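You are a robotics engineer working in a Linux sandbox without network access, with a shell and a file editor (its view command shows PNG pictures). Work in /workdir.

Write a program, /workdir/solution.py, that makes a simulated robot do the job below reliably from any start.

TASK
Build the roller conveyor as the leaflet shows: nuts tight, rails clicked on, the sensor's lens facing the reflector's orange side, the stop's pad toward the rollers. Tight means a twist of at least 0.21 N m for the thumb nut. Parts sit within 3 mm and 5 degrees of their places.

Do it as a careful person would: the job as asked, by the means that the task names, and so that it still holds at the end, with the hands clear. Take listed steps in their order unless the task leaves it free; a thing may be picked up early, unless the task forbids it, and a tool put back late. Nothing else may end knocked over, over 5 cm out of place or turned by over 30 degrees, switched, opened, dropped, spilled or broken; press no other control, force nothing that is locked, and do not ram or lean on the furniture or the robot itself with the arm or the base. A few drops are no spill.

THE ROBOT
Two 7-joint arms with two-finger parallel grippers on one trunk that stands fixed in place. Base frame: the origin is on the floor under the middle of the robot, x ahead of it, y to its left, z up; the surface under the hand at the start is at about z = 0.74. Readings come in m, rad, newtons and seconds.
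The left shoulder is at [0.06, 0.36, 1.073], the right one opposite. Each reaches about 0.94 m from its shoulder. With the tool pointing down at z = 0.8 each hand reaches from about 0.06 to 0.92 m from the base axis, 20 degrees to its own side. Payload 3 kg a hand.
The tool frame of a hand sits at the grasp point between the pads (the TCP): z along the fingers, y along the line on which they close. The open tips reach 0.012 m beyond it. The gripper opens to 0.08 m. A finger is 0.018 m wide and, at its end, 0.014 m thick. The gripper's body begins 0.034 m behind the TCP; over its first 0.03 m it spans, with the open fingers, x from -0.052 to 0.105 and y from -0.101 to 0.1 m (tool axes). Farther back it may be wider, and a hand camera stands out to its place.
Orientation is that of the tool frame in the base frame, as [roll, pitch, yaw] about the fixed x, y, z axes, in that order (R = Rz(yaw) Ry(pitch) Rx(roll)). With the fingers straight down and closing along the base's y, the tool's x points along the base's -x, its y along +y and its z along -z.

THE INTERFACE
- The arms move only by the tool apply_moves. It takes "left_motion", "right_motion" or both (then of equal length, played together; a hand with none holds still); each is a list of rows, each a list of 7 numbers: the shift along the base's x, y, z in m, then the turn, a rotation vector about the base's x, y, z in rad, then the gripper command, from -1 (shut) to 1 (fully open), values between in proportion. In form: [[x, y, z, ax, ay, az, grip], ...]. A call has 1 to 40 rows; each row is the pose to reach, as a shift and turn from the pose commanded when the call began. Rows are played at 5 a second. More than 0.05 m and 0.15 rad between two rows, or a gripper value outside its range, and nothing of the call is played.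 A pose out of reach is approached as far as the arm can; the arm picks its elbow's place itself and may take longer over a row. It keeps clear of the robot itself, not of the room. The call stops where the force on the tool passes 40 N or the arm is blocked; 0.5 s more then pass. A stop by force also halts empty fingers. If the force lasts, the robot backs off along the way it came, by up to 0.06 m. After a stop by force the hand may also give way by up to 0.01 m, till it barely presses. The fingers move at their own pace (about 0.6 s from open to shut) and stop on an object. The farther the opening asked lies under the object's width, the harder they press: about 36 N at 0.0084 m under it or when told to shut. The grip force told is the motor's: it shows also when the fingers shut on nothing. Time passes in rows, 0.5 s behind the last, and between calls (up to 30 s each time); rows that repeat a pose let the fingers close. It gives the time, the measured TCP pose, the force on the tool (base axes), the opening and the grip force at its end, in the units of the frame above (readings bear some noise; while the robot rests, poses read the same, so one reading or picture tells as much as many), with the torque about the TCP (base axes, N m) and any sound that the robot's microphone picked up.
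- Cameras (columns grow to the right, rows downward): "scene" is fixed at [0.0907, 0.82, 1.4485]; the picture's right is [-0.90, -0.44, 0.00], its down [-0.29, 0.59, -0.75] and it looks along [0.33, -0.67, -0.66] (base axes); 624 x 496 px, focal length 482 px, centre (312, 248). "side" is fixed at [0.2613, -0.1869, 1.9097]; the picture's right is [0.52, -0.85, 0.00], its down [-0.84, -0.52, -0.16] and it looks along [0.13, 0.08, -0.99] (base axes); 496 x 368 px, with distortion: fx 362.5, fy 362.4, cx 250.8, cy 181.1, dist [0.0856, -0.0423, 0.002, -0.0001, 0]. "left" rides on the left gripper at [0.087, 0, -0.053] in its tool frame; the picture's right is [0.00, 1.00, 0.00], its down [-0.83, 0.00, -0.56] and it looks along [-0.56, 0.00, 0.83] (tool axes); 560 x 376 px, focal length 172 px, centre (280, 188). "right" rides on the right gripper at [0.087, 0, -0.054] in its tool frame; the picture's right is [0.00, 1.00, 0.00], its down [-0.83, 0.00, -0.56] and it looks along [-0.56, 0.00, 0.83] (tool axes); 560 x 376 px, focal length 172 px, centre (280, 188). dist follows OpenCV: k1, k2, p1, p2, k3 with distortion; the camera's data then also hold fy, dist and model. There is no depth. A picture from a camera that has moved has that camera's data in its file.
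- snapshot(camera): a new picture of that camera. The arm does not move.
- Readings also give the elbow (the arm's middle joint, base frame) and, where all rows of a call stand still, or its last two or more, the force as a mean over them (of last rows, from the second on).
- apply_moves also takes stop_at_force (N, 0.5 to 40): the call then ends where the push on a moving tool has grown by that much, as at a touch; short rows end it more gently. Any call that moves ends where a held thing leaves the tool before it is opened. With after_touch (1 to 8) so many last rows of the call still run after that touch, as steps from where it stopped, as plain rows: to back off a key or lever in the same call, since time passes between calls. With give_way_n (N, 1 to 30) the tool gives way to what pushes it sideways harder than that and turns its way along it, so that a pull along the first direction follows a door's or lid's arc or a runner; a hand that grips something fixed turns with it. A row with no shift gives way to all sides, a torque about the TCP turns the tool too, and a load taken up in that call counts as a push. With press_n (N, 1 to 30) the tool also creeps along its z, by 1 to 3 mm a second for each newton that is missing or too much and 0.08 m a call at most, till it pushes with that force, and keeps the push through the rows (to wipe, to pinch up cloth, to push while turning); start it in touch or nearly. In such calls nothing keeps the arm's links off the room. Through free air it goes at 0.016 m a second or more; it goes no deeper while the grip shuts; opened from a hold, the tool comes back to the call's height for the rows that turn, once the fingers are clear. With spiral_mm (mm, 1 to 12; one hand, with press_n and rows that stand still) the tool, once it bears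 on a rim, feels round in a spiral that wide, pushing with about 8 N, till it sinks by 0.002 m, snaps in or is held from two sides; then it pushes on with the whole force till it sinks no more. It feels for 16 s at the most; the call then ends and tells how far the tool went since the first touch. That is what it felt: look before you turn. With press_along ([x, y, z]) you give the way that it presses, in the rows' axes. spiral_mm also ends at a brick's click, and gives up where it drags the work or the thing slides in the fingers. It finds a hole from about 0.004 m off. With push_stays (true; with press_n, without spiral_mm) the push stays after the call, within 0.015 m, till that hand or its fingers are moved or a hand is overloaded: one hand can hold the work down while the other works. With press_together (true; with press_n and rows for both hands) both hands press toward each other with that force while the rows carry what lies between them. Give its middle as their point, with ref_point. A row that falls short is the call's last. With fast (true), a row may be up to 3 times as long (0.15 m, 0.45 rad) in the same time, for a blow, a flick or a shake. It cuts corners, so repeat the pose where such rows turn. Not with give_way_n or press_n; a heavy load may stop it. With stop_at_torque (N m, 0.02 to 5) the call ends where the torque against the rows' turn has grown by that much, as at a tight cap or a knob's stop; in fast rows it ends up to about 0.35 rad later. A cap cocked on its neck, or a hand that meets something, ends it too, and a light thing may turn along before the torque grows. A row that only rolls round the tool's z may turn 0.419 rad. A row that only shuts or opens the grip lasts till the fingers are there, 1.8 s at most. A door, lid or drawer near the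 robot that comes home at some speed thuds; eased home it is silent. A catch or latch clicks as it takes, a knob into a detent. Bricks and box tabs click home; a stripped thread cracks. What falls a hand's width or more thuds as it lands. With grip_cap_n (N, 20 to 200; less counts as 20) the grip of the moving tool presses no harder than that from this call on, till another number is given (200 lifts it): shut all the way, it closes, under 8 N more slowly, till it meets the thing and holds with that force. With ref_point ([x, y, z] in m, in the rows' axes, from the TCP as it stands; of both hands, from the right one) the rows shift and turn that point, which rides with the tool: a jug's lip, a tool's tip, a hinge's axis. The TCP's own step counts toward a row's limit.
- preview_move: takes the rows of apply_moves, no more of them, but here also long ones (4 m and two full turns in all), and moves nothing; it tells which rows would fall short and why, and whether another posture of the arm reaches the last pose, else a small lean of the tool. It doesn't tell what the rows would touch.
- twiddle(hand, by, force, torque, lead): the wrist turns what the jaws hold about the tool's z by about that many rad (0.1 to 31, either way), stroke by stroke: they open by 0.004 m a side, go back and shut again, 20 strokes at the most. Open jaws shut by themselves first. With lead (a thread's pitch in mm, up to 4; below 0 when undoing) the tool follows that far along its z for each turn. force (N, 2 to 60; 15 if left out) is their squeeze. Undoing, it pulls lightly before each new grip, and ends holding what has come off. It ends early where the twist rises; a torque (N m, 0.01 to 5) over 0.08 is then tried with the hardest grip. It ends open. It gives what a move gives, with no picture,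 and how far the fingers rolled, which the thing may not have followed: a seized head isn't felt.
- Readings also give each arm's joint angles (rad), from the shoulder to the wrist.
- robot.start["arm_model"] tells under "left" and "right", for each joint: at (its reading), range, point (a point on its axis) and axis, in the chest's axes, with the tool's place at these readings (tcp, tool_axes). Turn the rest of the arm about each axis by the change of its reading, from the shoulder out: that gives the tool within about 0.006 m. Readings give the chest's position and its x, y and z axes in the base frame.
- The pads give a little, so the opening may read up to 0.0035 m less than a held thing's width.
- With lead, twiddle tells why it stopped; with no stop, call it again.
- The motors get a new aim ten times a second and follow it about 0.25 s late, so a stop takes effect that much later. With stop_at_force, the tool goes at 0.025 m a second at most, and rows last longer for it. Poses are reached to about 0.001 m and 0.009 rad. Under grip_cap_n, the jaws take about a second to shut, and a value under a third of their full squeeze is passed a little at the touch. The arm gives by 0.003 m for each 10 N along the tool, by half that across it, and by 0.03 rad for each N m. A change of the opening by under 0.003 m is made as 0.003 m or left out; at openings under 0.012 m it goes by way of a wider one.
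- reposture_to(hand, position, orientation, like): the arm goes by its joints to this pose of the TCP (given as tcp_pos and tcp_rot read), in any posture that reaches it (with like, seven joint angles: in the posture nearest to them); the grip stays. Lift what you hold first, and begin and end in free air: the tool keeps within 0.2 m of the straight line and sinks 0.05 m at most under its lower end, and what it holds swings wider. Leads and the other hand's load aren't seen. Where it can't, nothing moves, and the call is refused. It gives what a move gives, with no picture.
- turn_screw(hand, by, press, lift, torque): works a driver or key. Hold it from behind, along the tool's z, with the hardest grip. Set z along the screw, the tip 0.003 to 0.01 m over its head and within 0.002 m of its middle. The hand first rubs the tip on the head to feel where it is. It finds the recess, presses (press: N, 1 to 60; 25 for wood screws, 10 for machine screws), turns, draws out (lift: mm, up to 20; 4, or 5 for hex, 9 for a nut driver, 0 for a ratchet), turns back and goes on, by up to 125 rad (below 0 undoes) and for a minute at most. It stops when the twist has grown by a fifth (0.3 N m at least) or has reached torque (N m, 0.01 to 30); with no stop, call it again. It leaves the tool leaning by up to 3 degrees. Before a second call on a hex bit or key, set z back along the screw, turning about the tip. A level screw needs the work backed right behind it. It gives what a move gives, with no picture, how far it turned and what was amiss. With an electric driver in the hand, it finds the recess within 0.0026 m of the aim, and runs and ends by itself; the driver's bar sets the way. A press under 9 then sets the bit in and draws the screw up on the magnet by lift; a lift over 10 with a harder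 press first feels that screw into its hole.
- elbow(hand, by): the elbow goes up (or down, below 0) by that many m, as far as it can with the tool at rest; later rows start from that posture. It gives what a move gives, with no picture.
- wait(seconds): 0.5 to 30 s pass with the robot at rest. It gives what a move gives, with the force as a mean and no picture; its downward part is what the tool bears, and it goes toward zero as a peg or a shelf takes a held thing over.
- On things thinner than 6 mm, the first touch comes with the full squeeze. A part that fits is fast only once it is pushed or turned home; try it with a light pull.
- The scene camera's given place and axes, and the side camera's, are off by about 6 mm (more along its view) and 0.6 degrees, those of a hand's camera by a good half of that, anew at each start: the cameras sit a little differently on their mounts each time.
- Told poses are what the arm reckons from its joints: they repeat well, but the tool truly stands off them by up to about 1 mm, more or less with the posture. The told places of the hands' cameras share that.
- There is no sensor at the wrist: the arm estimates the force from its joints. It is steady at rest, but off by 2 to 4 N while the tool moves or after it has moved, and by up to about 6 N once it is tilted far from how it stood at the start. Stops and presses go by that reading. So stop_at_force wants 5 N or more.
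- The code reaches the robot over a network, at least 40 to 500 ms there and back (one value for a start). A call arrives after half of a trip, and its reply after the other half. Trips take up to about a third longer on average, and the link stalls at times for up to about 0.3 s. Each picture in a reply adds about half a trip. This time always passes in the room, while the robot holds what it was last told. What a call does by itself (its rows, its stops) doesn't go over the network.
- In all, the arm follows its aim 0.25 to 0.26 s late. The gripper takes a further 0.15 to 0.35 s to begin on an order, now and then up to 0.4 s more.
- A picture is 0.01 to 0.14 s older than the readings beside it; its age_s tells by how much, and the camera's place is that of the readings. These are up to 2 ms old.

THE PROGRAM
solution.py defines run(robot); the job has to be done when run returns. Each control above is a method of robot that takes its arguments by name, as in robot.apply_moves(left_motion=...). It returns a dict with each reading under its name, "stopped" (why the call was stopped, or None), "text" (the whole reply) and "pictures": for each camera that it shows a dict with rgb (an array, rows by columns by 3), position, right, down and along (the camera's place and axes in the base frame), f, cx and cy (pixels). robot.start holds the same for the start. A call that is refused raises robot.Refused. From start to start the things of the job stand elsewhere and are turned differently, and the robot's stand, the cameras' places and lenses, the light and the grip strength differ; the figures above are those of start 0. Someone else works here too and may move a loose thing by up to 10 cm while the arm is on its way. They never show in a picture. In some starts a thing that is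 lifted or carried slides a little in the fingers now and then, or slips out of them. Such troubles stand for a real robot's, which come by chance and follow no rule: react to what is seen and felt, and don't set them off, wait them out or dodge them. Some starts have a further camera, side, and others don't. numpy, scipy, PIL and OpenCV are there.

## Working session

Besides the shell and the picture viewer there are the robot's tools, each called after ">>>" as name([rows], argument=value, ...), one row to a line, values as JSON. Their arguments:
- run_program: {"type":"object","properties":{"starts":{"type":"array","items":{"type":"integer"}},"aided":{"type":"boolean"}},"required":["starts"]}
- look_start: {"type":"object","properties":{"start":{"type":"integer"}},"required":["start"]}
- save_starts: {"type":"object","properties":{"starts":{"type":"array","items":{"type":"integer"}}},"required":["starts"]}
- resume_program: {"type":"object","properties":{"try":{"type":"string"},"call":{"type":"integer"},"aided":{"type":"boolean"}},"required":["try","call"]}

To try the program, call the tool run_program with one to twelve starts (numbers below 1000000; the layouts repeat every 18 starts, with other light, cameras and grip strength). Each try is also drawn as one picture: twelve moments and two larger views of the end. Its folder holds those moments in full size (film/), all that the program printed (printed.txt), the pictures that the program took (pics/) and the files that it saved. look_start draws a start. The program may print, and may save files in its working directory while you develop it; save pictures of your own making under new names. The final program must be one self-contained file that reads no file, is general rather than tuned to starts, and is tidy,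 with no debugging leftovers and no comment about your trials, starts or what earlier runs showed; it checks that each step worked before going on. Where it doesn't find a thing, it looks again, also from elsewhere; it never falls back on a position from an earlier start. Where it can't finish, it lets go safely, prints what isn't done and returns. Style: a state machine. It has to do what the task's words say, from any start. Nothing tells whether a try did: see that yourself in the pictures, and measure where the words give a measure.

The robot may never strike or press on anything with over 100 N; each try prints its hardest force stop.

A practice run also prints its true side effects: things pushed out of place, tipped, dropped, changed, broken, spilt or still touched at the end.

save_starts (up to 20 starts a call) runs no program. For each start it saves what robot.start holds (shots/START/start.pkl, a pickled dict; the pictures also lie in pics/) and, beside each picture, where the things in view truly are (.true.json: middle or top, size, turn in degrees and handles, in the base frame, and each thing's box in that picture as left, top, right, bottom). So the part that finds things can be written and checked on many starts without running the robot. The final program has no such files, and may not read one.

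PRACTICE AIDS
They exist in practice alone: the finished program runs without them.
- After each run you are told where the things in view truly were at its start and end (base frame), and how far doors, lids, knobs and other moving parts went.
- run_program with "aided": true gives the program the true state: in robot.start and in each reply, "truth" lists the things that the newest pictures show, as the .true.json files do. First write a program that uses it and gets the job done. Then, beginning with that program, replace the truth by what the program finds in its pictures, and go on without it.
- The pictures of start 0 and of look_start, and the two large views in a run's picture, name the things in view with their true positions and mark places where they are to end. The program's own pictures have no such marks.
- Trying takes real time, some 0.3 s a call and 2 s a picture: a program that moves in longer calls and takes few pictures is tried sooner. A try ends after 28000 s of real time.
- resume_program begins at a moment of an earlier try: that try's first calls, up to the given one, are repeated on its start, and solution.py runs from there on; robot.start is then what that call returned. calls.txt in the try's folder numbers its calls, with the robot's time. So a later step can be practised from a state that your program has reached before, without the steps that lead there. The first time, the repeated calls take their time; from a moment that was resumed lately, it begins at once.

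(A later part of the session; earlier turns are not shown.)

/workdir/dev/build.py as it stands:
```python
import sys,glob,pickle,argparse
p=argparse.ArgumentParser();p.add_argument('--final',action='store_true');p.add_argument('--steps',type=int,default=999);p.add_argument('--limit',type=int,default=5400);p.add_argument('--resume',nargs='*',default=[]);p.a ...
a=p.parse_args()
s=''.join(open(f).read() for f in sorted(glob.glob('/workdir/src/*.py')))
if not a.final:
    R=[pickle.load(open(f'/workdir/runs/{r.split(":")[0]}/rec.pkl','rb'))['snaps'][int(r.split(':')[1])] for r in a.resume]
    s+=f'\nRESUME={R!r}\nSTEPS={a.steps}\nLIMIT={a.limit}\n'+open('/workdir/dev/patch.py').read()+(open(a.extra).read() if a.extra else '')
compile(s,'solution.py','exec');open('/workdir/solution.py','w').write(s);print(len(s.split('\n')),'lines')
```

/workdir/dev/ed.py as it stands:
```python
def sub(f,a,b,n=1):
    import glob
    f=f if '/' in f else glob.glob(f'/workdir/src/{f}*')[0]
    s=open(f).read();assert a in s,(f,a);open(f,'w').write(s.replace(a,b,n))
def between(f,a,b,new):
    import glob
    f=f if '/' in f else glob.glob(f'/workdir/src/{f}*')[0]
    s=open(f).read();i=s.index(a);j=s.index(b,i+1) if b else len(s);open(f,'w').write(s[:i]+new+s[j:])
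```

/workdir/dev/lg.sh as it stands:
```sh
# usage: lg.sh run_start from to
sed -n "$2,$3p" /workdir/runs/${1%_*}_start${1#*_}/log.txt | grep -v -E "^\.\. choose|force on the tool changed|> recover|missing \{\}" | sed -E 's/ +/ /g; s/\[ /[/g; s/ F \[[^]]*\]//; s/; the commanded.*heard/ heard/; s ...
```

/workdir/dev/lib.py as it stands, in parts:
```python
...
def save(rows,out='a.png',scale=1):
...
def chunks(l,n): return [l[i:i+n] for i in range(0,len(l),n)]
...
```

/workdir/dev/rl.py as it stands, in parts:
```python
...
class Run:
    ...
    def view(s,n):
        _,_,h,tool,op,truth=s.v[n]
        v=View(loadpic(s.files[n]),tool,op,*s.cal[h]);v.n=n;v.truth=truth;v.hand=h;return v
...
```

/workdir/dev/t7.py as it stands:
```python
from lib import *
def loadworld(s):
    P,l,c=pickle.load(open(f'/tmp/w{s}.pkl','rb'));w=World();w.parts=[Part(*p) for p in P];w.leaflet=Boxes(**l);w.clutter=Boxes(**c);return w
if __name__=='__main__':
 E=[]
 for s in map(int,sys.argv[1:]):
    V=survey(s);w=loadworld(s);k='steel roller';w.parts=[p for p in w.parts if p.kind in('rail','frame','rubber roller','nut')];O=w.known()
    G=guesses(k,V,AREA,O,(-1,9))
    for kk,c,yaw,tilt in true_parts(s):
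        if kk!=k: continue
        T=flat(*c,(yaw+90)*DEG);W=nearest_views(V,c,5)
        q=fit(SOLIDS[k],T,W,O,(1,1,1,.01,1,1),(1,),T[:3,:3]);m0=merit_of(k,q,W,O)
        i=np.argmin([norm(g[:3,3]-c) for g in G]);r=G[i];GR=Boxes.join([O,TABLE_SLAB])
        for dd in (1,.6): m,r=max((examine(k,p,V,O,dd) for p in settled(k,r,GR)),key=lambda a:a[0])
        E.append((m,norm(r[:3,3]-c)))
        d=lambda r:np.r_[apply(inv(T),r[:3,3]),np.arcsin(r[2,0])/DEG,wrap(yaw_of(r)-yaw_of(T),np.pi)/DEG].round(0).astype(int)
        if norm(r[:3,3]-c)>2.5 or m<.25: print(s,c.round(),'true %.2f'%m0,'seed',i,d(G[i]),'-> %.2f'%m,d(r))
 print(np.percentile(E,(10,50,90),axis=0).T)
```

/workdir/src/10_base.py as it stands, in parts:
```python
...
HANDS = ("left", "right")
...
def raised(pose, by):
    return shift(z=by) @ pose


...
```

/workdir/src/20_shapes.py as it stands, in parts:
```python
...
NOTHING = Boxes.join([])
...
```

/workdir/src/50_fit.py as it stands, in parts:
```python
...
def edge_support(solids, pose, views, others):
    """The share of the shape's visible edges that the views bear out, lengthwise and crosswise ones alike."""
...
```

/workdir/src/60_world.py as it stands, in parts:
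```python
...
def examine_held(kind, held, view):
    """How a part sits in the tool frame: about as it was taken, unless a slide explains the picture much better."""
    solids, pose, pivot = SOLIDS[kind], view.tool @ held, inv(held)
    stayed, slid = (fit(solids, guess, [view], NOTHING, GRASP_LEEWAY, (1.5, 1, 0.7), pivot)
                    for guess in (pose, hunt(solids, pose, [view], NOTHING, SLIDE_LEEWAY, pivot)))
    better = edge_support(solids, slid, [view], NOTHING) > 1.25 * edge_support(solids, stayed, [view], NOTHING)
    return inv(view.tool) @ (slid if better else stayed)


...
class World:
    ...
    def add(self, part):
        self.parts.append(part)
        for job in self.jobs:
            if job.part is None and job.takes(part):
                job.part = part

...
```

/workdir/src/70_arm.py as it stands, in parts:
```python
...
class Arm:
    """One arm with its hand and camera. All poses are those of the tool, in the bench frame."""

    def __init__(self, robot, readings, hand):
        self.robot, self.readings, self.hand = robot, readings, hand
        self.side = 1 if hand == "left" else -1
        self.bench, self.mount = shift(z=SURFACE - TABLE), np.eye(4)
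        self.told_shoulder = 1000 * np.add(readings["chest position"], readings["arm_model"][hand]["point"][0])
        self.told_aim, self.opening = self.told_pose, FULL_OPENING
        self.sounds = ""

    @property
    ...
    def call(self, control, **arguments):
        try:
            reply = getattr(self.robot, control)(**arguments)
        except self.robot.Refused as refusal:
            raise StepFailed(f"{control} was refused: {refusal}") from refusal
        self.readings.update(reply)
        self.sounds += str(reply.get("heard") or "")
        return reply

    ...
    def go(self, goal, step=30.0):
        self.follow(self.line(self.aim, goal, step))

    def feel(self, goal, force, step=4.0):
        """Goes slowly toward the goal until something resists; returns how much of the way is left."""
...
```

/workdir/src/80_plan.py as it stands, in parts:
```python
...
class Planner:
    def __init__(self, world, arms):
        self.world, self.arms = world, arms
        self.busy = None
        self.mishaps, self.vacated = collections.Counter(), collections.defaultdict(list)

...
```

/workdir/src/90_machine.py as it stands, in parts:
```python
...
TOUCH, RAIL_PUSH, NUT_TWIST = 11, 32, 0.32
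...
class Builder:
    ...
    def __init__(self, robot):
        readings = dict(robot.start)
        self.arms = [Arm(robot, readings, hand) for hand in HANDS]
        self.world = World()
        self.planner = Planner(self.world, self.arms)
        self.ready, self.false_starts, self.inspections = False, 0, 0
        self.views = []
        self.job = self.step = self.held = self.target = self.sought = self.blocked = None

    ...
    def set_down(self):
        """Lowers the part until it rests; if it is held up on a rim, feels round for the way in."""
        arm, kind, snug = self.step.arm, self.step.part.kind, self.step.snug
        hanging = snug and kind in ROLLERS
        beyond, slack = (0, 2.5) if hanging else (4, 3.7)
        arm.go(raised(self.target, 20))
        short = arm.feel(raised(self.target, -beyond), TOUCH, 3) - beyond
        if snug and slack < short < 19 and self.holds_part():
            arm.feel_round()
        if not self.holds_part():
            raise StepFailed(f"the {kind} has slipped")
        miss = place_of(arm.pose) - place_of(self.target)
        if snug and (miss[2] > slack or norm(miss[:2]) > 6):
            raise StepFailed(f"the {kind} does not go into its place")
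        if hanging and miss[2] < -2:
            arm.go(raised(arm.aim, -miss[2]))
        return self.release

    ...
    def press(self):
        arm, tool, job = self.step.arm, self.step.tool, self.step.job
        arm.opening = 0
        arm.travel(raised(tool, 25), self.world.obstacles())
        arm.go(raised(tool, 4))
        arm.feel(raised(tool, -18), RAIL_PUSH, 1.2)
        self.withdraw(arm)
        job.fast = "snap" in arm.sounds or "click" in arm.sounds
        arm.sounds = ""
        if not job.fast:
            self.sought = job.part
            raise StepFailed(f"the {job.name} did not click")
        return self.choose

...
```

```bash
cd /workdir/dev && python3 - <<'E'
from ed import *
sub('60','''    better = edge_support(solids, slid, [view], NOTHING) > 1.25 * edge_support(solids, stayed, [view], NOTHING)
''','''    matt = [solid for solid in solids if solid.colour != "metal"] or solids
    better = edge_support(matt, slid, [view], NOTHING) > 1.4 * edge_support(matt, stayed, [view], NOTHING)
''')
sub('90','''        beyond, slack = (0, 2.5) if hanging else (4, 3.7)
        arm.go(raised(self.target, 20))
        short = arm.feel(raised(self.target, -beyond), TOUCH, 3) - beyond
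''','''        slack = 2.5 if hanging else 3.7
        arm.go(raised(self.target, 20))
        for beyond in (0,) if hanging else (4, 8, 12):
            short = arm.feel(raised(self.target, -beyond), TOUCH, 3) - beyond
            if short + beyond > 1.2:
                break
''')
sub('70','''    def __init__(self, robot, readings, hand):
        self.robot, self.readings, self.hand = robot, readings, hand''','''    def __init__(self, robot, readings, sounds, hand):
        self.robot, self.readings, self.sounds, self.hand = robot, readings, sounds, hand''')
sub('70','''        self.sounds = ""
''','')
sub('70','''        self.sounds += str(reply.get("heard") or "")
''','''        self.sounds.add(str(reply.get("heard")))
''')
sub('90','''        readings = dict(robot.start)
        self.arms = [Arm(robot, readings, hand) for hand in HANDS]''','''        readings, self.sounds = dict(robot.start), set()
        self.arms = [Arm(robot, readings, self.sounds, hand) for hand in HANDS]''')
sub('90','''        job.fast = "snap" in arm.sounds or "click" in arm.sounds
        arm.sounds = ""
''','''        job.fast = any("snap" in sound or "click" in sound for sound in self.sounds)
        self.sounds.clear()
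''')
E
python3 build.py
```

```text
2205 lines
```

>>> run_program(starts=[0,1,3,7], aided=true)

```text
start 0: the program ran to its end; ended at 915 s after 573 calls; force stops 0; side effects: none; picture: runs/018_start0/film.png
truly, at the start (base frame, m): side frame middle [0.475, 0.225, 0.766], turned 175.0 degrees; side frame middle [0.413, 0.431, 0.766], turned 132.0 degrees; steel roller middle [0.428, -0.189, 0.763], turned -6.0 degrees; steel roller middle [0.425, -0.323, 0.756], turned -77.0 degrees; steel roller middle [0.463, -0.002, 0.763], turned 73.0 degrees; steel roller middle [0.375, -0.498, 0.75], turned -97.0 degrees; rubber roller middle [0.307, -0.215, 0.75], turned 100.0 degrees; steel roller middle [0.522, -0.117, 0.763], turned 32.0 degrees; rubber roller middle [0.555, -0.246, 0.75], turned 96.0 degrees; steel roller middle [0.773, -0.24, 0.75], turned -150.0 degrees; light sensor middle [0.311, -0.063, 0.763], turned -66.0 degrees; reflector middle [0.64, -0.185, 0.782], turned 151.0 degrees; end stop middle [0.335, 0.005, 0.775], turned -92.0 degrees; thumb nut middle [0.294, 0.114, 0.749], turned -12.0 degrees; guide rail middle [0.497, -0.399, 0.749], turned 3.0 degrees; thumb nut middle [0.312, 0.051, 0.749], turned -107.0 degrees
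truly, at the end (base frame, m): side frame middle [0.428, -0.03, 0.779], turned -90.0 degrees; side frame middle [0.573, -0.03, 0.779], turned 90.0 degrees; steel roller middle [0.5, 0.023, 0.788], turned -90.0 degrees; steel roller middle [0.501, -0.012, 0.788], turned -91.0 degrees; steel roller middle [0.499, -0.152, 0.788], turned 90.0 degrees; steel roller middle [0.5, 0.093, 0.788], turned -90.0 degrees; rubber roller middle [0.499, -0.048, 0.788], turned 89.0 degrees; steel roller middle [0.5, -0.082, 0.788], turned 90.0 degrees; rubber roller middle [0.501, -0.117, 0.788], turned 90.0 degrees; steel roller middle [0.499, 0.058, 0.788], turned -90.0 degrees; light sensor middle [0.311, -0.063, 0.763], turned -66.0 degrees; reflector middle [0.56, 0.143, 0.795], turned -90.0 degrees; end stop middle [0.335, 0.005, 0.775], turned -92.0 degrees; thumb nut middle [0.589, -0.03, 0.765], turned 53.0 degrees; guide rail middle [0.456, -0.03, 0.807], turned 90.0 degrees; thumb nut middle [0.411, -0.03, 0.765], turned -92.0 degrees
calls 573 pics 108 sim 894.1 real 1779 cpu 180 1 fails #573 Not done: sensor, stop

start 1: the program ran to its end; ended at 1302 s after 612 calls; force stops 0; side effects: none; picture: runs/018_start1/film.png
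truly, at the start (base frame, m): side frame middle [0.64, 0.246, 0.766], turned -172.0 degrees; side frame middle [0.608, 0.379, 0.766], turned 4.0 degrees; steel roller middle [0.394, -0.309, 0.756], turned -63.0 degrees; steel roller middle [0.534, 0.007, 0.763], turned -17.0 degrees; steel roller middle [0.594, -0.547, 0.75], turned -162.0 degrees; steel roller middle [0.629, -0.041, 0.763], turned 121.0 degrees; rubber roller middle [0.542, -0.156, 0.763], turned 25.0 degrees; steel roller middle [0.77, -0.049, 0.75], turned -1.0 degrees; rubber roller middle [0.655, -0.179, 0.763], turned -150.0 degrees; steel roller middle [0.458, -0.19, 0.75], turned -25.0 degrees; light sensor middle [0.467, -0.1, 0.782], turned -135.0 degrees; reflector middle [0.723, -0.179, 0.782], turned -3.0 degrees; end stop middle [0.524, -0.32, 0.781], turned 161.0 degrees; thumb nut middle [0.406, 0.05, 0.749], turned -82.0 degrees; guide rail middle [0.656, -0.41, 0.749], turned -8.0 degrees; thumb nut middle [0.44, 0.149, 0.749], turned -97.0 degrees
truly, at the end (base frame, m): side frame middle [0.672, -0.03, 0.779], turned 90.0 degrees; side frame middle [0.528, -0.03, 0.779], turned -90.0 degrees; steel roller middle [0.6, -0.083, 0.788], turned -90.0 degrees; steel roller middle [0.601, -0.012, 0.788], turned -90.0 degrees; steel roller middle [0.601, 0.092, 0.788], turned -91.0 degrees; steel roller middle [0.6, 0.058, 0.788], turned 90.0 degrees; rubber roller middle [0.601, -0.048, 0.788], turned -90.0 degrees; steel roller middle [0.599, 0.022, 0.788], turned -90.0 degrees; rubber roller middle [0.6, -0.118, 0.788], turned -90.0 degrees; steel roller middle [0.6, -0.153, 0.788], turned 91.0 degrees; light sensor middle [0.598, 0.29, 0.782], turned -90.0 degrees; reflector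 middle [0.477, 0.455, 0.782], turned 0.0 degrees; end stop middle [0.531, -0.318, 0.757], turned 170.0 degrees; thumb nut middle [0.511, -0.03, 0.765], turned -94.0 degrees; guide rail middle [0.645, -0.03, 0.807], turned 90.0 degrees; thumb nut middle [0.689, -0.03, 0.765], turned -126.0 degrees
calls 612 pics 198 sim 1302.0 real 2214 cpu 302 5 fails #612 Not done: near rail, reflector, sensor, stop

start 3: the program ran to its end; ended at 648 s after 235 calls; force stops 1, the hardest at 40 N; side effects: none; picture: runs/018_start3/film.png
truly, at the start (base frame, m): side frame middle [0.702, 0.332, 0.766], turned -176.0 degrees; side frame middle [0.702, 0.483, 0.766], turned -154.0 degrees; steel roller middle [0.563, -0.122, 0.758], turned 92.0 degrees; steel roller middle [0.746, 0.026, 0.763], turned -149.0 degrees; steel roller middle [0.675, -0.218, 0.756], turned 133.0 degrees; steel roller middle [0.493, -0.343, 0.75], turned -172.0 degrees; rubber roller middle [0.622, -0.072, 0.763], turned -6.0 degrees; steel roller middle [0.73, 0.115, 0.763], turned 92.0 degrees; rubber roller middle [0.528, -0.464, 0.75], turned -164.0 degrees; steel roller middle [0.858, -0.088, 0.752], turned -110.0 degrees; light sensor middle [0.493, 0.124, 0.782], turned 109.0 degrees; reflector middle [0.48, 0.001, 0.782], turned -71.0 degrees; end stop middle [0.566, 0.224, 0.775], turned 38.0 degrees; thumb nut middle [0.554, 0.126, 0.749], turned -179.0 degrees; guide rail middle [0.66, -0.315, 0.749], turned 0.0 degrees; thumb nut middle [0.492, 0.178, 0.749], turned 30.0 degrees
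truly, at the end (base frame, m): side frame middle [0.772, 0.07, 0.779], turned 90.0 degrees; side frame middle [0.629, 0.07, 0.779], turned -90.0 degrees; steel roller middle [0.563, -0.122, 0.758], turned 92.0 degrees; steel roller middle [0.561, 0.539, 0.75], turned -90.0 degrees; steel roller middle [0.675, -0.218, 0.756], turned 133.0 degrees; steel roller middle [0.493, -0.343, 0.75], turned -172.0 degrees; rubber roller middle [0.7, 0.052, 0.788], turned -90.0 degrees; steel roller middle [0.502, 0.359, 0.75], turned 0.0 degrees; rubber roller middle [0.718, -0.001, 0.763], turned 25.0 degrees; steel roller middle [0.858, -0.088, 0.752], turned -110.0 degrees; light sensor middle [0.493, 0.124, 0.782], turned 109.0 degrees; reflector middle [0.48, 0.001, 0.782], turned -71.0 degrees; end stop middle [0.566, 0.224, 0.775], turned 38.0 degrees; thumb nut middle [0.789, 0.07, 0.765], turned 122.0 degrees; guide rail middle [0.66, -0.315, 0.749], turned 0.0 degrees; thumb nut middle [0.611, 0.07, 0.765], turned 153.0 degrees
calls 235 pics 65 sim 648.1 real 1087 cpu 129 11 fails #235 Not done: rubber roller in slot 2, steel roller in slot 8, steel roller in slot 7, steel roller in slot 6, ste

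start 7: the program ran to its end; ended at 966 s after 384 calls; force stops 1, the hardest at 40 N; side effects: none; picture: runs/018_start7/film.png
truly, at the start (base frame, m): side frame middle [0.495, 0.381, 0.766], turned -171.0 degrees; side frame middle [0.538, 0.579, 0.766], turned -168.0 degrees; steel roller middle [0.516, 0.035, 0.763], turned 92.0 degrees; steel roller middle [0.475, -0.094, 0.75], turned -87.0 degrees; steel roller middle [0.28, -0.255, 0.75], turned 169.0 degrees; steel roller middle [0.664, -0.196, 0.75], turned -1.0 degrees; rubber roller middle [0.505, -0.009, 0.763], turned -85.0 degrees; steel roller middle [0.482, -0.396, 0.75], turned 36.0 degrees; rubber roller middle [0.52, -0.168, 0.76], turned 0.0 degrees; steel roller middle [0.6, 0.171, 0.763], turned -116.0 degrees; light sensor middle [0.314, 0.197, 0.782], turned 41.0 degrees; reflector middle [0.372, -0.071, 0.782], turned -94.0 degrees; end stop middle [0.319, 0.018, 0.781], turned -27.0 degrees; thumb nut middle [0.28, -0.083, 0.749], turned -78.0 degrees; guide rail middle [0.469, -0.273, 0.749], turned 179.0 degrees; thumb nut middle [0.302, 0.305, 0.749], turned -55.0 degrees
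truly, at the end (base frame, m): side frame middle [0.572, 0.12, 0.779], turned 90.0 degrees; side frame middle [0.428, 0.119, 0.779], turned -90.0 degrees; steel roller middle [0.5, 0.207, 0.788], turned 90.0 degrees; steel roller middle [0.5, 0.067, 0.788], turned -90.0 degrees; steel roller middle [0.5, -0.003, 0.788], turned 92.0 degrees; steel roller middle [0.5, 0.137, 0.788], turned 91.0 degrees; rubber roller middle [0.499, 0.032, 0.788], turned -89.0 degrees; steel roller middle [0.499, 0.172, 0.788], turned 90.0 degrees; rubber roller middle [0.499, 0.102, 0.788], turned 90.0 degrees; steel roller middle [0.5, 0.242, 0.788], turned -90.0 degrees; light sensor middle [0.472, 0.44, 0.782], turned 0.0 degrees; reflector middle [0.372, -0.071, 0.782], turned -98.0 degrees; end stop middle [0.319, 0.018, 0.781], turned -27.0 degrees; thumb nut middle [0.589, 0.12, 0.765], turned -176.0 degrees; guide rail middle [0.545, 0.12, 0.807], turned -90.0 degrees; thumb nut middle [0.411, 0.12, 0.765], turned 151.0 degrees
calls 384 pics 102 sim 965.5 real 1622 cpu 215 11 fails #384 Not done: reflector, sensor, stop
```

```bash
cd /workdir; for s in 0 1 3 7; do echo "--- $s"; grep -n -E "PRINT|DEV STOP| > (search_|put|insp|retire)" runs/018_start$s/log.txt | cut -c1-170; wc -l < runs/018_start$s/log.txt; done
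```

```text
--- 0
148:PRINT approach: the steel roller is not where it was
476: > retire #573
477:PRINT Not done: sensor, stop
477
--- 1
168:PRINT carry: the right arm was stopped: stopped in row 5 (right hand): the held thing left the tool; the commanded pose is now the measured one
229:PRINT carry: the right arm was stopped: stopped in row 17 (right hand): the held thing left the tool; the commanded pose is now the measured one
238: > search_table #439
245:PRINT grasp: the fingers did not close on the rail
253: > search_table #469
257: > search_table #498
268:PRINT grasp: the fingers did not close on the rail
276: > search_table #548
280: > search_table #577
287:PRINT approach: the rail is not where it was
290: > retire #611
291:PRINT Not done: near rail, reflector, sensor, stop
291
--- 3
91:PRINT screw: the hand was stopped at the nut: stopped in row 29 (left hand): the force on the tool passed its limit at 40 N (the readings are from after the stop); the
110:PRINT carry: the right arm was stopped: stopped in row 25 (right hand): the held thing left the tool; the commanded pose is now the measured one
126:PRINT choose: no way found for the rubber roller in slot 2
129:PRINT choose: no way found for the rubber roller in slot 2
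132:PRINT choose: no way found for the rubber roller in slot 2
135:PRINT choose: no way found for the rubber roller in slot 2
138:PRINT choose: no way found for the rubber roller in slot 2
141:PRINT choose: no way found for the rubber roller in slot 2
144:PRINT choose: no way found for the rubber roller in slot 2
147:PRINT choose: no way found for the rubber roller in slot 2
150:PRINT choose: no way found for the rubber roller in slot 2
153: > retire #234
154:PRINT Not done: rubber roller in slot 2, steel roller in slot 8, steel roller in slot 7, steel roller in slot 6, steel roller in slot 5, steel roller in slot 3, steel
154
--- 7
39:PRINT approach: the steel roller is not where it was
107:PRINT screw: the hand was stopped at the nut: stopped in row 25 (left hand): the force on the tool passed its limit at 40 N (the readings are from after the stop); th
210:PRINT choose: no way found for the reflector
213:PRINT choose: no way found for the reflector
216:PRINT choose: no way found for the reflector
219:PRINT choose: no way found for the reflector
222:PRINT choose: no way found for the reflector
225:PRINT choose: no way found for the reflector
228:PRINT choose: no way found for the reflector
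231:PRINT choose: no way found for the reflector
234:PRINT choose: no way found for the reflector
237: > retire #383
238:PRINT Not done: reflector, sensor, stop
238
```

```bash
cd /workdir && grep -E "^==" runs/018_start0/log.txt | cut -c1-150 | sed -E 's/ +/ /g' | awk 'NR<=3 || (NR>=20 && NR<=33)'; echo; sh dev/lg.sh 018_3 80 128
```

```text
== #58 t111 far frame | steel roller ASIDE left [-36.9 27.8 17. ] y-16.8 t0.3 34 -> [120. 335. 4.3] y-0.0 t0.0 32 cost 1.0 7s
== #74 t147 far frame | steel roller ASIDE right [ -71.5 -159.4 15.1] y83.6 t0.2 34 -> [ 30. -505. 2.3] y0.0 t0.0 32 cost 0.9 5s
== #90 t176 far frame | steel roller ASIDE left [ 21.9 -87.4 16.7] y-58.0 t0.1 34 -> [120. 410. 4.3] y-0.0 t0.0 32 cost 0.9 6s
== #354 t830 far rail fasten right [45. 0. 76.] y90.0 t0.0 0.0
== #359 t838 near rail | rail fit right [ -3.9 -368.8 2.2] y3.4 t0.1 17 -> [-45. -0. 60.] y90.0 t0.0 24 cost 1.7 0s
== #373 t859 near rail fasten right [-45. 0. 76.] y90.0 t0.0 0.0
== #378 t866 reflector | reflector fit right [ 140.1 -155.1 56.3] y-30.6 t0.3 27 -> [ 59.9 172. 69. ] y90.0 t0.0 25 cost 0.9 0s
== #395 t889 sensor | sensor fit left [-224.3 -48.8 6.4] y25.9 t53.4 37 -> [-55.1 172. 80. ] y0.0 t45.0 35 cost 9.3 0s
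== #400 t894 sensor | sensor fit right [-224.3 -48.8 6.4] y25.9 t53.4 37 -> [-55.1 172. 80. ] y0.0 t45.0 35 cost 9.6 0s
== #404 t894 sensor | sensor fit left [-224.3 -48.8 6.4] y25.9 t53.4 37 -> [-55.1 172. 80. ] y0.0 t45.0 35 cost 9.3 0s
== #408 t894 sensor | sensor fit right [-224.3 -48.8 6.4] y25.9 t53.4 37 -> [-55.1 172. 80. ] y0.0 t45.0 35 cost 9.6 0s
== #412 t894 sensor | sensor fit left [-224.3 -48.8 6.4] y25.9 t53.4 37 -> [-55.1 172. 80. ] y0.0 t45.0 35 cost 9.3 0s
== #416 t894 sensor | sensor fit right [-224.3 -48.8 6.4] y25.9 t53.4 37 -> [-55.1 172. 80. ] y0.0 t45.0 35 cost 9.6 0s
== #420 t894 sensor | sensor fit left [-224.3 -48.8 6.4] y25.9 t53.4 37 -> [-55.1 172. 80. ] y0.0 t45.0 35 cost 9.3 0s
== #424 t894 sensor | sensor fit right [-224.3 -48.8 6.4] y25.9 t53.4 37 -> [-55.1 172. 80. ] y0.0 t45.0 35 cost 9.6 0s
== #428 t894 sensor | sensor fit left [-224.3 -48.8 6.4] y25.9 t53.4 37 -> [-55.1 172. 80. ] y0.0 t45.0 35 cost 9.3 0s
== #432 t894 sensor | sensor fit right [-224.3 -48.8 6.4] y25.9 t53.4 37 -> [-55.1 172. 80. ] y0.0 t45.0 35 cost 9.6 0s

 sight nut [161, 163] m0.61 [-207.6 110. -4.5] y-0.2 t0.7 d [0.4 1.6 -0.3 -0.1 0.1 -0. ] terr[0.4 2. -0.8] yaw30.0 tilt0
 feel #165 left -0.1 err [-0.5 -0.3 -0.1 0.2 0.1 -0. ] w41.1
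 grip w27.0 g 41.6
 align #169 held d [-1.1 1.2 0.2 -0.1 0.2 -0. ] drift [0.6 0.6 -0. -0.1 0. -0. ] prior terr[-0.3 1.1 -0.8] yaw-180.0 tilt1 post terr[-1.2 -1.1 -1.3] 
 feel #171 left 2.5 err [-0.6 -0.2 2.5 -0.2 -0.1 -0.1] w27.0
 sight nut [174] m0.55 [-88.9 0.1 16.3] y0.0 t0.1 d [-0. 0.1 -2.1 0.1 -0. 0. ] terr[0.1 0.1 -2. ] yaw-180.0 tilt0
== #174 t410 near nut fasten left [-88.9 0. 25.8] y180.0 t0.0 0.8
 feel #176 left -0.7 err [0.3 -0. -0.7 -0.1 -0.1 0.2] w35.1
 twiddle 0.698 1 None T [-0.1, -0.11, -0.04]
 #187 STOP stopped in row 29 (left hand): the force on the tool passed its limit at 40 N (the reading heard None [-89.9 1.5 25.8] y-179.9 t0.2
PRINT screw: the hand was stopped at the nut: stopped in row 29 (left hand): the force on the tool passed its limit at 40 N (the readings are from after the stop)
 feel #188 left 0.1 err [-0.3 0.4 -0.1 0. 0. -0.1] w35.1
 > search #188
 sight stop [191, 193, 195] m0.53 [-130.8 157.2 -13.3] y-143.0 t0.7 d [-0.2 1.1 -0.2 0. 0.1 0. ] terr[0.3 1.3 -0.6] yaw38.0 tilt0
 sight steel roller [191, 193, 195] m0.33 [-138.2 -191.7 4.4] y3.1 t12.3 d [-0.7 0.9 -0.3 -0.3 0.1 1.3] terr[-1.2 0.3 -0.9] yaw92.0 tilt13
 sight nut [191, 193, 195] m0.43 [-89.4 0.9 11.2] y-0.0 t1.0 d [-0.5 0.7 -5.1 0.5 0.7 -0. ] terr[-0.4 0.9 -1.1] yaw158.0 tilt0
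== #195 t516 near nut fasten left [-88.9 0. 25.8] y180.0 t0.0 0.9
 feel #197 left -0.2 err [-0.3 -0.3 -0.2 0.3 0.1 -0. ] w34.8
 twiddle 0.017 2 the twist at the wrist rose to the torque asked for T [-0.13, -0.14, -0.02]
 twiddle 0.017 2 the twist at the wrist rose to the torque asked for T [-0.12, -0.08, 0.04]
== #202 t569 rubber roller in slot 4 | rubber roller fit right [-168.1 -533.6 4.4] y-73.4 t0.7 34 -> [-0. -17.5 54.5] y-0.0 t0.0 32 cost 0.6 1s
 sight rubber roller [206, 208] m0.58 [-167.9 -534.5 -1.4] y106.3 t2.5 d [0.2 -0.9 -0.8 1.7 0.5 -0.3] terr[4.1 -0.5 1.3] yaw-164.0 tilt26
 feel #210 left -0.8 err [0.3 -0.1 -0.8 0.1 0.1 -0.2] w33.6
 grip w18.6 g 42.1
 #212 STOP stopped in row 25 (right hand): the held thing left the tool heard None [-15.2 -65.9 89.6] y-6.8 t0.1
PRINT carry: the right arm was stopped: stopped in row 25 (right hand): the held thing left the tool
 feel #213 left -0.0 err [-0.1 -0. 0. 0.1 -0. 0. ] w0.0
 > search #213
 sight rubber roller [215, 217, 219] m0.09 [-12.9 -60.6 84.5] y172.4 t0.5 d [2.5 5.3 -0.7 -0. -0.4 -0.8] terr[-30.9 10.4 74.2] yaw25.0 tilt127
 found rubber roller m0.41 [19.1 -70.9 9.3] y115.9 t0.4 terr[1.1 0.1 -1. ] yaw25.0 tilt127
== #220 t598 rubber roller in slot 4 | rubber roller fit right [-44.8 -490.8 4. ] y-0.4 t0.8 34 -> [-0. -17.5 56.5] y0.0 t0.0 32 cost 0.5 0s
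 sight rubber roller [222, 224] m0.58 [-44.9 -491. -3. ] y-0.4 t2.3 d [-0. -0.2 0. 0. 1.5 0. ] terr[4.1 -1. -0.3] yaw-90.0 tilt161
 feel #226 left 0.2 err [0.1 0.1 0.2 -0. -0.1 -0. ] w33.6
 grip w18.3 g 42.1
 align #229 held d [-0.5 0.2 0.4 -0. -0.6 0.2] drift [-0.1 0.4 0.2 -0. 0.1 -0. ] prior terr[0.7 -0.2 0.1] yaw-90.0 tilt161 post terr[1.2 -0.4 -0.4] 
 feel #231 left 1.2 err [0.2 -0.1 1.2 0.1 0. 0. ] w18.3
 sight rubber roller [234] m0.40 [0.5 -17.9 34.8] y0.3 t0.2 d [0.5 -0.4 -0.2 -0. 0.2 0.3] terr[0.5 0.1 -0.5] yaw-90.0 tilt150
PRINT choose: no way found for the rubber roller in slot 2
```

```bash
cd /workdir && sh dev/lg.sh 018_7 200 214; grep -n preview runs/018_start*/log.txt | cut -c1-330 | awk -F: '{k=$1; c[k]++; if(c[k]<=3) print}'; sh dev/lg.sh 018_1 160 182;  sh dev/lg.sh 018_1 222 290
```

```text
 feel #371 left 0.2 err [0.2 0.4 0.2 0.1 0.1 -0.2] w25.8
 grip w11.0 g 36.5
 align #374 held d [-0.1 0.7 0.8 0. -0.7 0.2] drift [0.5 0.1 0.2 0. 0.1 0.1] prior terr[-90.5 -0.1 30. ] yaw-90.0 tilt0 post terr[-91.7 -0.1 29. ] 
 feel #376 left 3.3 err [0.5 -0.6 3.3 0.6 -0. -0.2] w11.0
 sight rail [379] m0.65 [-44.4 0.6 53.1] y90.0 t0.6 d [0.6 0.6 -1.4 0.6 -0.1 0. ] terr[-89.4 0.6 -1.2] yaw-90.0 tilt0
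== #379 t952 near rail fasten right [-45. 0. 76.] y90.0 t0.0 0.2
 feel #382 left 17.6 err [0.2 -0.7 17.6 0. 0. 0.2] w0.0
PRINT choose: no way found for the reflector
PRINT choose: no way found for the reflector
runs/018_start0/log.txt:206:   preview right hand would fall short: row 3 (row 3: joint 5, 7 at its end (1 is at the shoulder); short by 0.023 m and 0.017 rad; another posture of the arm reaches the last pose)
runs/018_start0/log.txt:207:   preview right hand would fall short: row 3 (row 3: joint 5, 7 at its end (1 is at the shoulder); short by 0.023 m and 0.017 rad; another posture of the arm reaches the last pose)
runs/018_start0/log.txt:208:   preview right hand would fall short: row 3 (row 3: joint 5, 7 at its end (1 is at the shoulder); short by 0.023 m and 0.017 rad; another posture of the arm reaches the last pose)
 feel #315 left -0.1 err [-0.1 0.2 -0.1 0. -0.1 0.1] w18.9
 sight steel roller [318] m0.37 [-0.6 88.1 34.9] y0.4 t0.7 d [-0.6 0.6 -0.1 0. 0.7 0.4] terr[-0.6 0.1 -0.4] yaw90.0 tilt0
== #319 t773 steel roller in slot 6 | steel roller fit right [178.8 -309.8 2.3] y90.3 t0.1 34 -> [0. 51.6 54.4] y180.0 t10.0 24 cost 0.6 7s
 sight steel roller [321, 323] m0.44 [178. -309. -2.9] y90.0 t0.7 d [-0.7 0.8 -0.2 -0.8 -0. -0.3] terr[-1. 0. -0.2] yaw0.0 tilt94
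 feel #325 left -0.2 err [0.6 0.5 -0.2 -0.2 -0.1 -0.2] w33.5
 grip w18.9 g 35.8
 #327 STOP stopped in row 5 (right hand): the held thing left the tool heard None [174.3 -301. 47.4] y91.6 t0.9
PRINT carry: the right arm was stopped: stopped in row 5 (right hand): the held thing left the tool
 feel #328 left -0.1 err [-0.2 -0.2 0.1 0. 0. 0. ] w0.0
 > search #328
 sight rail [330, 332, 334] m0.66 [54.7 -380.7 -3.2] y172.0 t0.0 d [-0.6 -0.3 0.7 -0. 0. -0.1] terr[-1.3 -0.7 0.5] yaw-8.0 tilt0
 sight steel roller [330, 332, 334] m0.06 [168.1 -302.2 43. ] y84.0 t0.1 d [-6.3 -0.6 0.5 0.9 -0.1 -7.6] terr[-21.9 6.8 45.7] yaw-179.0 tilt33
 found steel roller m0.41 [188.8 -309.8 -2.7] y90.3 t0.2 terr[-1.2 -0.8 0. ] yaw-179.0 tilt33
== #335 t800 steel roller in slot 6 | steel roller fit right [188.8 -309.9 2.3] y90.3 t0.2 34 -> [0. 51.6 54.4] y180.0 t10.0 24 cost 0.6 6s
 sight steel roller [337, 339] m0.42 [188.3 -308.5 -2.5] y90.6 t0.9 d [-0.5 1.3 0.2 -1.1 -0. 0.4] terr[-1.7 0.5 0.2] yaw-179.0 tilt33
 feel #341 left -0.1 err [0.2 -0.1 -0.1 -0.1 -0.1 -0.1] w34.0
 grip w18.9 g 36.3
 align #344 held d [-0.4 0.5 0.6 -0. -0.7 -0.1] drift [0.5 -0.3 0.3 -0. -0.1 0. ] prior terr[-1.8 0. -0.5] yaw-90.0 tilt40 post terr[-2.7 -0. -1.5] 
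 feel #346 left 0.5 err [0.8 -0. 0.5 0. -0.2 -0.1] w18.9
 feel #422 left 17.6 err [0.8 -0.7 17.6 0. -0. -0.2] w0.0
== #424 t993 near rail | rail fit right [-51.8 -436.2 4.3] y-2.2 t1.0 26 -> [-45. -0. 62.5] y90.0 t0.0 24 cost 0.6 0s
 sight rail [426, 428] m0.67 [-53.4 -435.4 -4.3] y178.0 t1.2 d [-1.6 0.6 -0.6 0.2 -0.2 0.2] terr[-98.4 -435.4 -58.6] yaw90.0 tilt0
 feel #430 left -0.4 err [-0.2 -0.3 -0.5 0.1 -0. -0.2] w25.7
 grip w11.1 g 35.9
 #432 STOP stopped in row 17 (right hand): the held thing left the tool heard None [-49.2 -222.2 104.6] y43.3 t0.2
PRINT carry: the right arm was stopped: stopped in row 17 (right hand): the held thing left the tool
 feel #433 left 0.4 err [0.1 0.4 -0.4 0.2 -0. -0.2] w0.0
 > search #433
 sight stop [435, 437, 439] m0.03 [-80.3 -290.8 -5. ] y-19.8 t0.4 d [0.1 -2. 1.5 -0. -0. -0.1] terr[-8.4 -3.5 25.7] yaw170.0 tilt90
 sight rail [435, 437, 439] m0.03 [-45.6 -220.3 101.8] y-135.0 t0.3 d [3.5 1.7 5. -0.4 0.3 1.7] terr[-90.6 -220.3 47.5] yaw90.0 tilt0
 found stop m0.46 [-104.5 -281.8 6.7] y-10.3 t89.8 terr[-1.1 0. -0.5] yaw170.0 tilt90
 found nut m0.37 [29.9 -3.5 16.3] y-69.9 t128.3 terr[-59.1 -3.5 4. ] yaw-126.0 tilt0
 missing {'rail': 1} 35s
 > search_table #439
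 found rail m0.38 [5. -309.7 19.6] y34.7 t0.1 terr[-40. -309.7 -34.7] yaw90.0 tilt0
== #454 t1060 near rail | rail fit right [5. -309.7 27.6] y34.7 t0.1 26 -> [-45. -0. 62.5] y90.0 t0.0 24 cost 0.7 0s
 sight rail [456, 458] m0.43 [5.9 -312.4 17.1] y35.0 t0.9 d [0.9 -2.6 -2.5 -0.1 1. 0.2] terr[-39.1 -312.4 -37.2] yaw90.0 tilt0
 feel #460 left 0.2 err [0.1 -0.1 0.2 -0.2 -0.1 -0.1] w26.5
PRINT grasp: the fingers did not close on the rail
 feel #463 left -0.3 err [-0.1 0.5 0.3 -0.2 -0.1 -0.1] w26.2
 > search #463
 sight stop [465, 467, 469] m0.46 [-105.5 -281.9 6.3] y-10.3 t89.2 d [-1. -0.2 -0.4 -0.2 -0.5 0.1] terr[-2.1 -0.1 -0.5] yaw170.0 tilt90
 sight rail [465, 467, 469] m0.50 [8. -314.1 15.7] y35.1 t2.2 d [2.1 -1.7 -1.4 1.6 0.7 0.1] terr[-37. -314.1 -38.6] yaw90.0 tilt0
 found nut m0.36 [27.4 -75.5 9.8] y98.6 t47.5 terr[-61.6 -75.5 -2.5] yaw-126.0 tilt0
 missing {'rail': 1} 19s
 > search_table #469
 missing {'rail': 1} 3s
 missing {'rail': 1} 3s
 > search_table #498
 missing {'rail': 1} 2s
 found rail m0.46 [3.6 -316.6 21.2] y35.1 t1.0 terr[-41.4 -316.6 -33.1] yaw90.0 tilt0
== #528 t1173 near rail | rail fit right [3.7 -316.6 26.7] y35.1 t1.0 26 -> [-45. -0. 60.] y90.0 t0.0 24 cost 0.9 0s
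 sight rail [530, 532] m0.43 [7.6 -314.8 17.6] y35.1 t1.7 d [4. 1.8 -3.6 -0.2 1. -0. ] terr[-37.4 -314.8 -36.7] yaw90.0 tilt0
== #533 t1180 near rail | rail fit right [33.1 -297. 22.4] y35.2 t11.1 26 -> [-45. 31. 59.9] y90.0 t10.0 24 cost 1.2 0s
 sight rail [535, 537] m0.43 [8.2 -314.9 18. ] y35.1 t2.2 d [0.5 -0.1 0.5 0.2 0.5 -0. ] terr[-36.8 -314.9 -36.3] yaw90.0 tilt0
 feel #539 left 0.2 err [0.5 -0.4 0.2 0.3 -0.1 -0.2] w26.2
PRINT grasp: the fingers did not close on the rail
 feel #542 left -0.1 err [0. 0.1 0.1 -0.2 0.2 -0.2] w26.5
 > search #542
 sight stop [544, 546, 548] m0.45 [-105.6 -281.9 6.8] y-10.2 t89.5 d [-1.1 -0.2 0.1 -0.1 -0.3 0.1] terr[-2.2 -0.1 -0.2] yaw170.0 tilt90
 sight rail [544, 546, 548] m0.50 [9.8 -317. 15.7] y34.4 t3.1 d [1.6 -2.1 -2.4 1.6 -0. -0.7] terr[-35.2 -317. -38.6] yaw90.0 tilt0
 found nut m0.38 [-2.9 -76.4 11.1] y98.1 t46.4 terr[86.1 -76.4 -1.2] yaw-94.0 tilt0
 missing {'rail': 1} 18s
 > search_table #548
 missing {'rail': 1} 2s
 missing {'rail': 1} 3s
 > search_table #577
 missing {'rail': 1} 2s
 found rail m0.41 [8. -314.9 20.1] y32.3 t2.6 terr[-37. -314.9 -34.2] yaw90.0 tilt0
== #607 t1289 near rail | rail fit right [7.1 -315.3 28.1] y32.4 t7.4 26 -> [-45. -1.4 62.4] y90.0 t10.0 24 cost 1.0 0s
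 sight rail [609, 611] m0.24 [8.6 -313.7 20.5] y32.8 t2.6 d [0.6 1.1 0.3 0.1 -0. 0.5] terr[-36.4 -313.7 -33.8] yaw90.0 tilt0
PRINT approach: the rail is not where it was
 > retire #611
```

```bash
cd /workdir && cat dev/t9.py src/55_find.py
```

```text
from t7 import *
class FakeRobot:
    class Refused(Exception): pass
    def preview_move(self,**k): return {'text':'every row is in reach'}
def mkarms(s):
    d=pickle.load(open(f'/workdir/shots/{s}/start.pkl','rb'));cal=pickle.load(open('/workdir/dev/cal.pkl','rb'))
    arms=[Arm(FakeRobot(),d,h) for h in HANDS]
    for a in arms: a.bench,a.mount=cal[s,a.hand];a.told_aim=a.bench@a.resting_pose
    return arms
def tooltxt(t):
    return '%s yaw%d lean%d'%(t[:3,3].round().astype(int),yaw_of(t@DOWN)/DEG,np.arccos(min(1,-t[2,2]))/DEG)
if __name__=='__main__':
  V='-v' in sys.argv
  for s in map(int,[a for a in sys.argv[1:] if a!='-v']):
    w=loadworld(s);arms=mkarms(s);P=Planner(w,arms);out=[];t0=time.time()
    for it in range(45):
        job=next((j for j in w.jobs if not j.done),None)
        if not job: break
        if job.kind=='rail' and job.part: job.fast=True;continue
        t=time.time()
        try: st=P.next_step(job)
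        except StepFailed as e:
            out.append('FAIL '+str(e));
            if job.part: job.fast=True
            else:
                p=next(p for p in w.loose if p.kind==job.kind);w.forget(p);w.add(Part(job.kind,job.seat))
            continue
        P.busy=st.arm
        if isinstance(st,Fastening):
            job.fast=True;out.append('%sS%.1f'%(st.arm.hand[0].upper(),st.cost))
            if V: print(job.name,'screw',st.arm.hand,tooltxt(st.tool),'%.1f'%st.cost)
        else:
            g=grasps_of(st.part.kind)[st.grasp]
            if V: print(job.name,'|',st.part.kind,'fit' if st.job else 'ASIDE',st.arm.hand,tooltxt(st.part.pose@st.spin@g.tool),st.opening,'->',tooltxt(st.goal@g.tool),st.release,'cost %.1f'%st.cost,'%.1fs'%(time.time()-t))
            out.append('%s%s%s%.1f'%(st.arm.hand[0].upper(),'' if st.job else '*ASIDE*',st.part.kind[:3],st.cost))
            w.forget(st.part);w.add(Part(st.part.kind,st.job.seat if st.job else st.goal))
            st.arm.told_aim=st.arm.bench@raised(st.goal@g.tool,40)
    print(s,'%.0fs'%(time.time()-t0),*out)


# ---------------------------------------------------------------- where things may be

class Overhead:
    """Several views laid over each other on one level; near and steep views count most."""

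    def __init__(self, views, area, z, step, steepness=8):
        self.grid, self.step = np.float32(level_grid(*area, z, step)), step
        self.views, self.pixels, self.weights = views, [], []
        for view in views:
            distance = norm(self.grid - np.float32(view.eye))
            self.pixels.append(np.float32(view.project(self.grid)))
            shown = (sample(view.open, self.pixels[-1]) > 0.9) & (view.eye[2] > z + 15)
            self.weights.append(np.float32(shown * ((view.eye[2] - z) / distance) ** steepness * (250 / distance) ** 2))
        self.cover = sum(self.weights)

    def mean(self, layers):
        return sum(weight * layer for weight, layer in zip(self.weights, layers)) / (self.cover + 0.002)

    def colour(self, *names):
        return self.mean(sample(sum(view.colours[name] for name in names), pixels)
                         for view, pixels in zip(self.views, self.pixels))

    def greys(self):
        return (sample(view.grey, pixels) / view.white.mean() for view, pixels in zip(self.views, self.pixels))

    def streaks(self):
        """As complex numbers: how streaked each place is, and twice the streaks' direction."""
        slopes = (cv2.Sobel(grey, -1, 0, 1) + 1j * cv2.Sobel(grey, -1, 1, 0) for grey in self.greys())
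        return self.mean(-slope ** 2 / (abs(slope) ** 2 + (0.35 * self.step) ** 2) for slope in slopes)

    def dots(self):
        disc = cv2.getStructuringElement(cv2.MORPH_ELLIPSE, (5, 5))
        return self.mean(ramp(cv2.morphologyEx(grey, cv2.MORPH_BLACKHAT, disc), 0.05, 0.3) for grey in self.greys())

    def outside(self, boxes, within=0.0):
        """1 where none of the boxes comes within that height of this level, else 0."""
        mask = np.ones(self.grid.shape[:2], np.float32)
        standing = abs(boxes.middles[:, 2] - self.grid[0, 0, 2]) < boxes.spans()[:, 2] + within
        for corners in (boxes[standing].corners() - self.grid[0, 0]) / self.step:
            cv2.fillConvexPoly(mask, cv2.convexHull(np.int32(corners[:, 1::-1].round())), 0)
        return mask

    def peaks(self, layer_at, pattern, reach, yaws, least, apart):
        """Where and at which yaw a pattern (a function of complex places) suits a layer: (strength, pose) for each."""
        steps = np.arange(-(reach // self.step), reach // self.step + 1) * self.step
        best, turned = np.zeros((2, *self.grid.shape[:2]), np.float32)
        for yaw in yaws:
            kernel = np.float32(pattern((steps[:, None] + 1j * steps) * np.exp(-1j * yaw)))
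            strength = cv2.filter2D(np.float32(layer_at(yaw)), -1, kernel / kernel[kernel > 0].sum(),
                                    borderType=cv2.BORDER_CONSTANT)
            turned[strength > best] = yaw
            best = np.maximum(best, strength)
        tops = np.nonzero((best == ndimage.maximum_filter(best, int(apart / self.step))) & (best > least))
        return [(best[at], flat(*self.grid[at], turned[at])) for at in zip(*tops)]

    def bars(self, layer_at, length, width, turns, least):
        def pattern(places):
            beyond = np.maximum(abs(places.real) - length / 2, abs(places.imag) - width / 2)
            return 1.4 * ramp(beyond, 1, -1) - 0.4 * ramp(beyond, 8, 6)
        return self.peaks(layer_at, pattern, length / 2 + 10, np.arange(turns) * np.pi / turns, least, 18)


def flange_pattern(places):
    from_hole = np.hypot(wrap(places.real, PITCH), wrap(places.imag + PITCH / 2, PITCH))
    return (np.exp(-from_hole ** 2 / 10) - 0.17) * (abs(places.real) < 11.5 * PITCH) * (abs(places.imag) < 2 * PITCH)


def strongest(found, count):
    return [pose for _, pose in sorted(found, key=lambda pair: -pair[0])[:count]]


def frame_guesses(views, area, taken, heights):
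    poses = []
    for z in [TABLE + FLANGE] + [11 + FLANGE] * (max(heights) > 20):
        level = Overhead(views, area, z, 2.0)
        dots = level.dots() * level.outside(taken)
        found = level.peaks(lambda yaw: dots, flange_pattern, 150, np.arange(0, 180, 1.5) * DEG, 0.1, 12)
        poses += strongest(found, 24)
    return [pose @ turn(yaw * EZ) @ shift(0, 28.85, -FLANGE) for pose in poses for yaw in (0, np.pi)]


def bar_guesses(kind, views, area, taken, heights):
    found = []
    for z in heights:
        level = Overhead(views, area, z, 1.5 if kind == "steel roller" else 2.5)
        free = level.outside(taken)
        if kind == "steel roller":
            streaks = level.streaks() * free * (1 - 0.7 * level.colour("table", "blue"))
            found += level.bars(lambda yaw: (streaks * np.exp(-2j * yaw)).real, 76, 17, 24, 0.12)
        else:
            layer = level.colour(SOLIDS[kind][0].colour) * free
            length, width, turns = {"rail": (299, 14, 120), "nut": (24, 24, 1), "rubber roller": (76, 20, 24)}[kind]
            found += level.bars(lambda yaw: layer, length, width, turns, 0.3)
    return strongest(found, len(heights) * (24 if kind == "steel roller" else 5))


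def post_guesses(kind, views, area, taken):
    """Poses that put the post's head where its colour shows in all views at once."""
    head = SOLIDS[kind][0]
    front_colours = {solid.colour for solid in SOLIDS[kind][2:]}
    grids, layers = [], []
    for z in np.arange(TABLE + 9, 70, 10):
        level = Overhead(views, area, z, 3.0, steepness=0)
        own, front = level.colour(head.colour.replace("white", "plain")), level.colour(*front_colours)
        agreed = np.minimum(own + front, np.minimum(3 * own, 1)) ** 4 * (1 + ramp(front, 0, 0.25) * (kind == "reflector"))
        agreed *= level.outside(taken.grown(6)) * ramp(level.cover - np.max(level.weights, 0), 0.2, 1)
        layers.append(cv2.blur(agreed, (4, 4)) - cv2.blur(agreed, (17, 17)) if kind == "reflector"
                      else cv2.GaussianBlur(agreed, (0, 0), 5))
        grids.append(level.grid)
    layers, grids = ndimage.gaussian_filter(np.array(layers), 0.7), np.array(grids)
    tops = (layers == ndimage.maximum_filter(layers, (5, 11, 11))) & (layers > max(0.1, 0.6 * layers.max()))
    return [flat(*place, yaw) @ attitude @ shift(*-head.boxes.middles[0])
            for place in strongest(list(zip(layers[tops], grids[tops])), 6)
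            for attitude in POST_ATTITUDES for yaw in np.arange(12) * np.pi / 6]


def guesses(kind, views, area, taken, heights):
    if kind == "frame":
        return frame_guesses(views, area, taken, heights)
    if kind in POSTS:
        return post_guesses(kind, views, area, taken)
    return bar_guesses(kind, views, area, taken, heights)


def covered(views, taken, narrowest):
    """The patches of the table top that something other than the taken boxes covers, as points."""
    level = Overhead(views, TABLE_TOP, TABLE, 3.0)
    mask = np.uint8((level.colour("table") < 0.3) & (level.cover > 0.003)) * np.uint8(level.outside(taken, 100))
    for how, size in ((cv2.MORPH_OPEN, narrowest), (cv2.MORPH_CLOSE, 30)):
        mask = cv2.morphologyEx(mask, how, np.ones((size // 3 | 1,) * 2, np.uint8))
    count, labels = cv2.connectedComponents(mask)
    patches = [level.grid[labels == label] for label in range(1, count)]
    return sorted((patch for patch in patches if len(patch) > 350), key=len, reverse=True)


def leaflet_at(x, y, yaw, half_width):
    return Block((-2, 120), half_width, (0, 310)).boxes.moved(flat(x, y, TABLE, yaw) @ turn(LEAFLET_LEAN * EY))


def find_leaflet(views):
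    """The leaning leaflet as an obstacle: the largest covered patch beyond the plate; or None."""
    patches = covered(views, Block((-400, 135), 700, 50).boxes, 45)
    if not patches or np.ptp(patches[0][:, 1]) < 300:
        return None
    x, y = patches[0][:, :2].T
    columns = np.unique(y[abs(y - np.median(y)) < 130])
    slope, offset = theilslopes([x[y == column].min() for column in columns], columns)[:2]
    foot = y[x - offset - slope * y < 25]
    middle = (foot.min() + foot.max()) / 2
    return leaflet_at(offset + slope * middle, middle, -np.arctan(slope), np.ptp(foot) / 2 + 6)


def find_clutter(views, taken):
    """Boxes round whatever else lies on the table, strip by strip."""
    strips = [strip for patch in covered(views, taken, 6)
              for strip in np.array_split(patch[patch[:, 1].argsort(), :2], np.ptp(patch[:, 1]) // 20 + 1)]
    return boxes_of(Block(*zip(strip.min(0) - 3, strip.max(0) + 3), (TABLE, TABLE + CLUTTER_HEIGHT)) for strip in strips)
```

```bash
cd /workdir/dev && cat > pv.py <<'E'
# usage: pv.py run cols zoom n...
from rl import *
r=Run(sys.argv[1]);z=float(sys.argv[3])
save(chunks([r.view(int(n)).rgb[:, 90:470] for n in sys.argv[4:]],int(sys.argv[2])),scale=z)
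E
python3 pv.py 018_1 3 1.2 456 458 465 467 469 537
```

```text
(no output)
```

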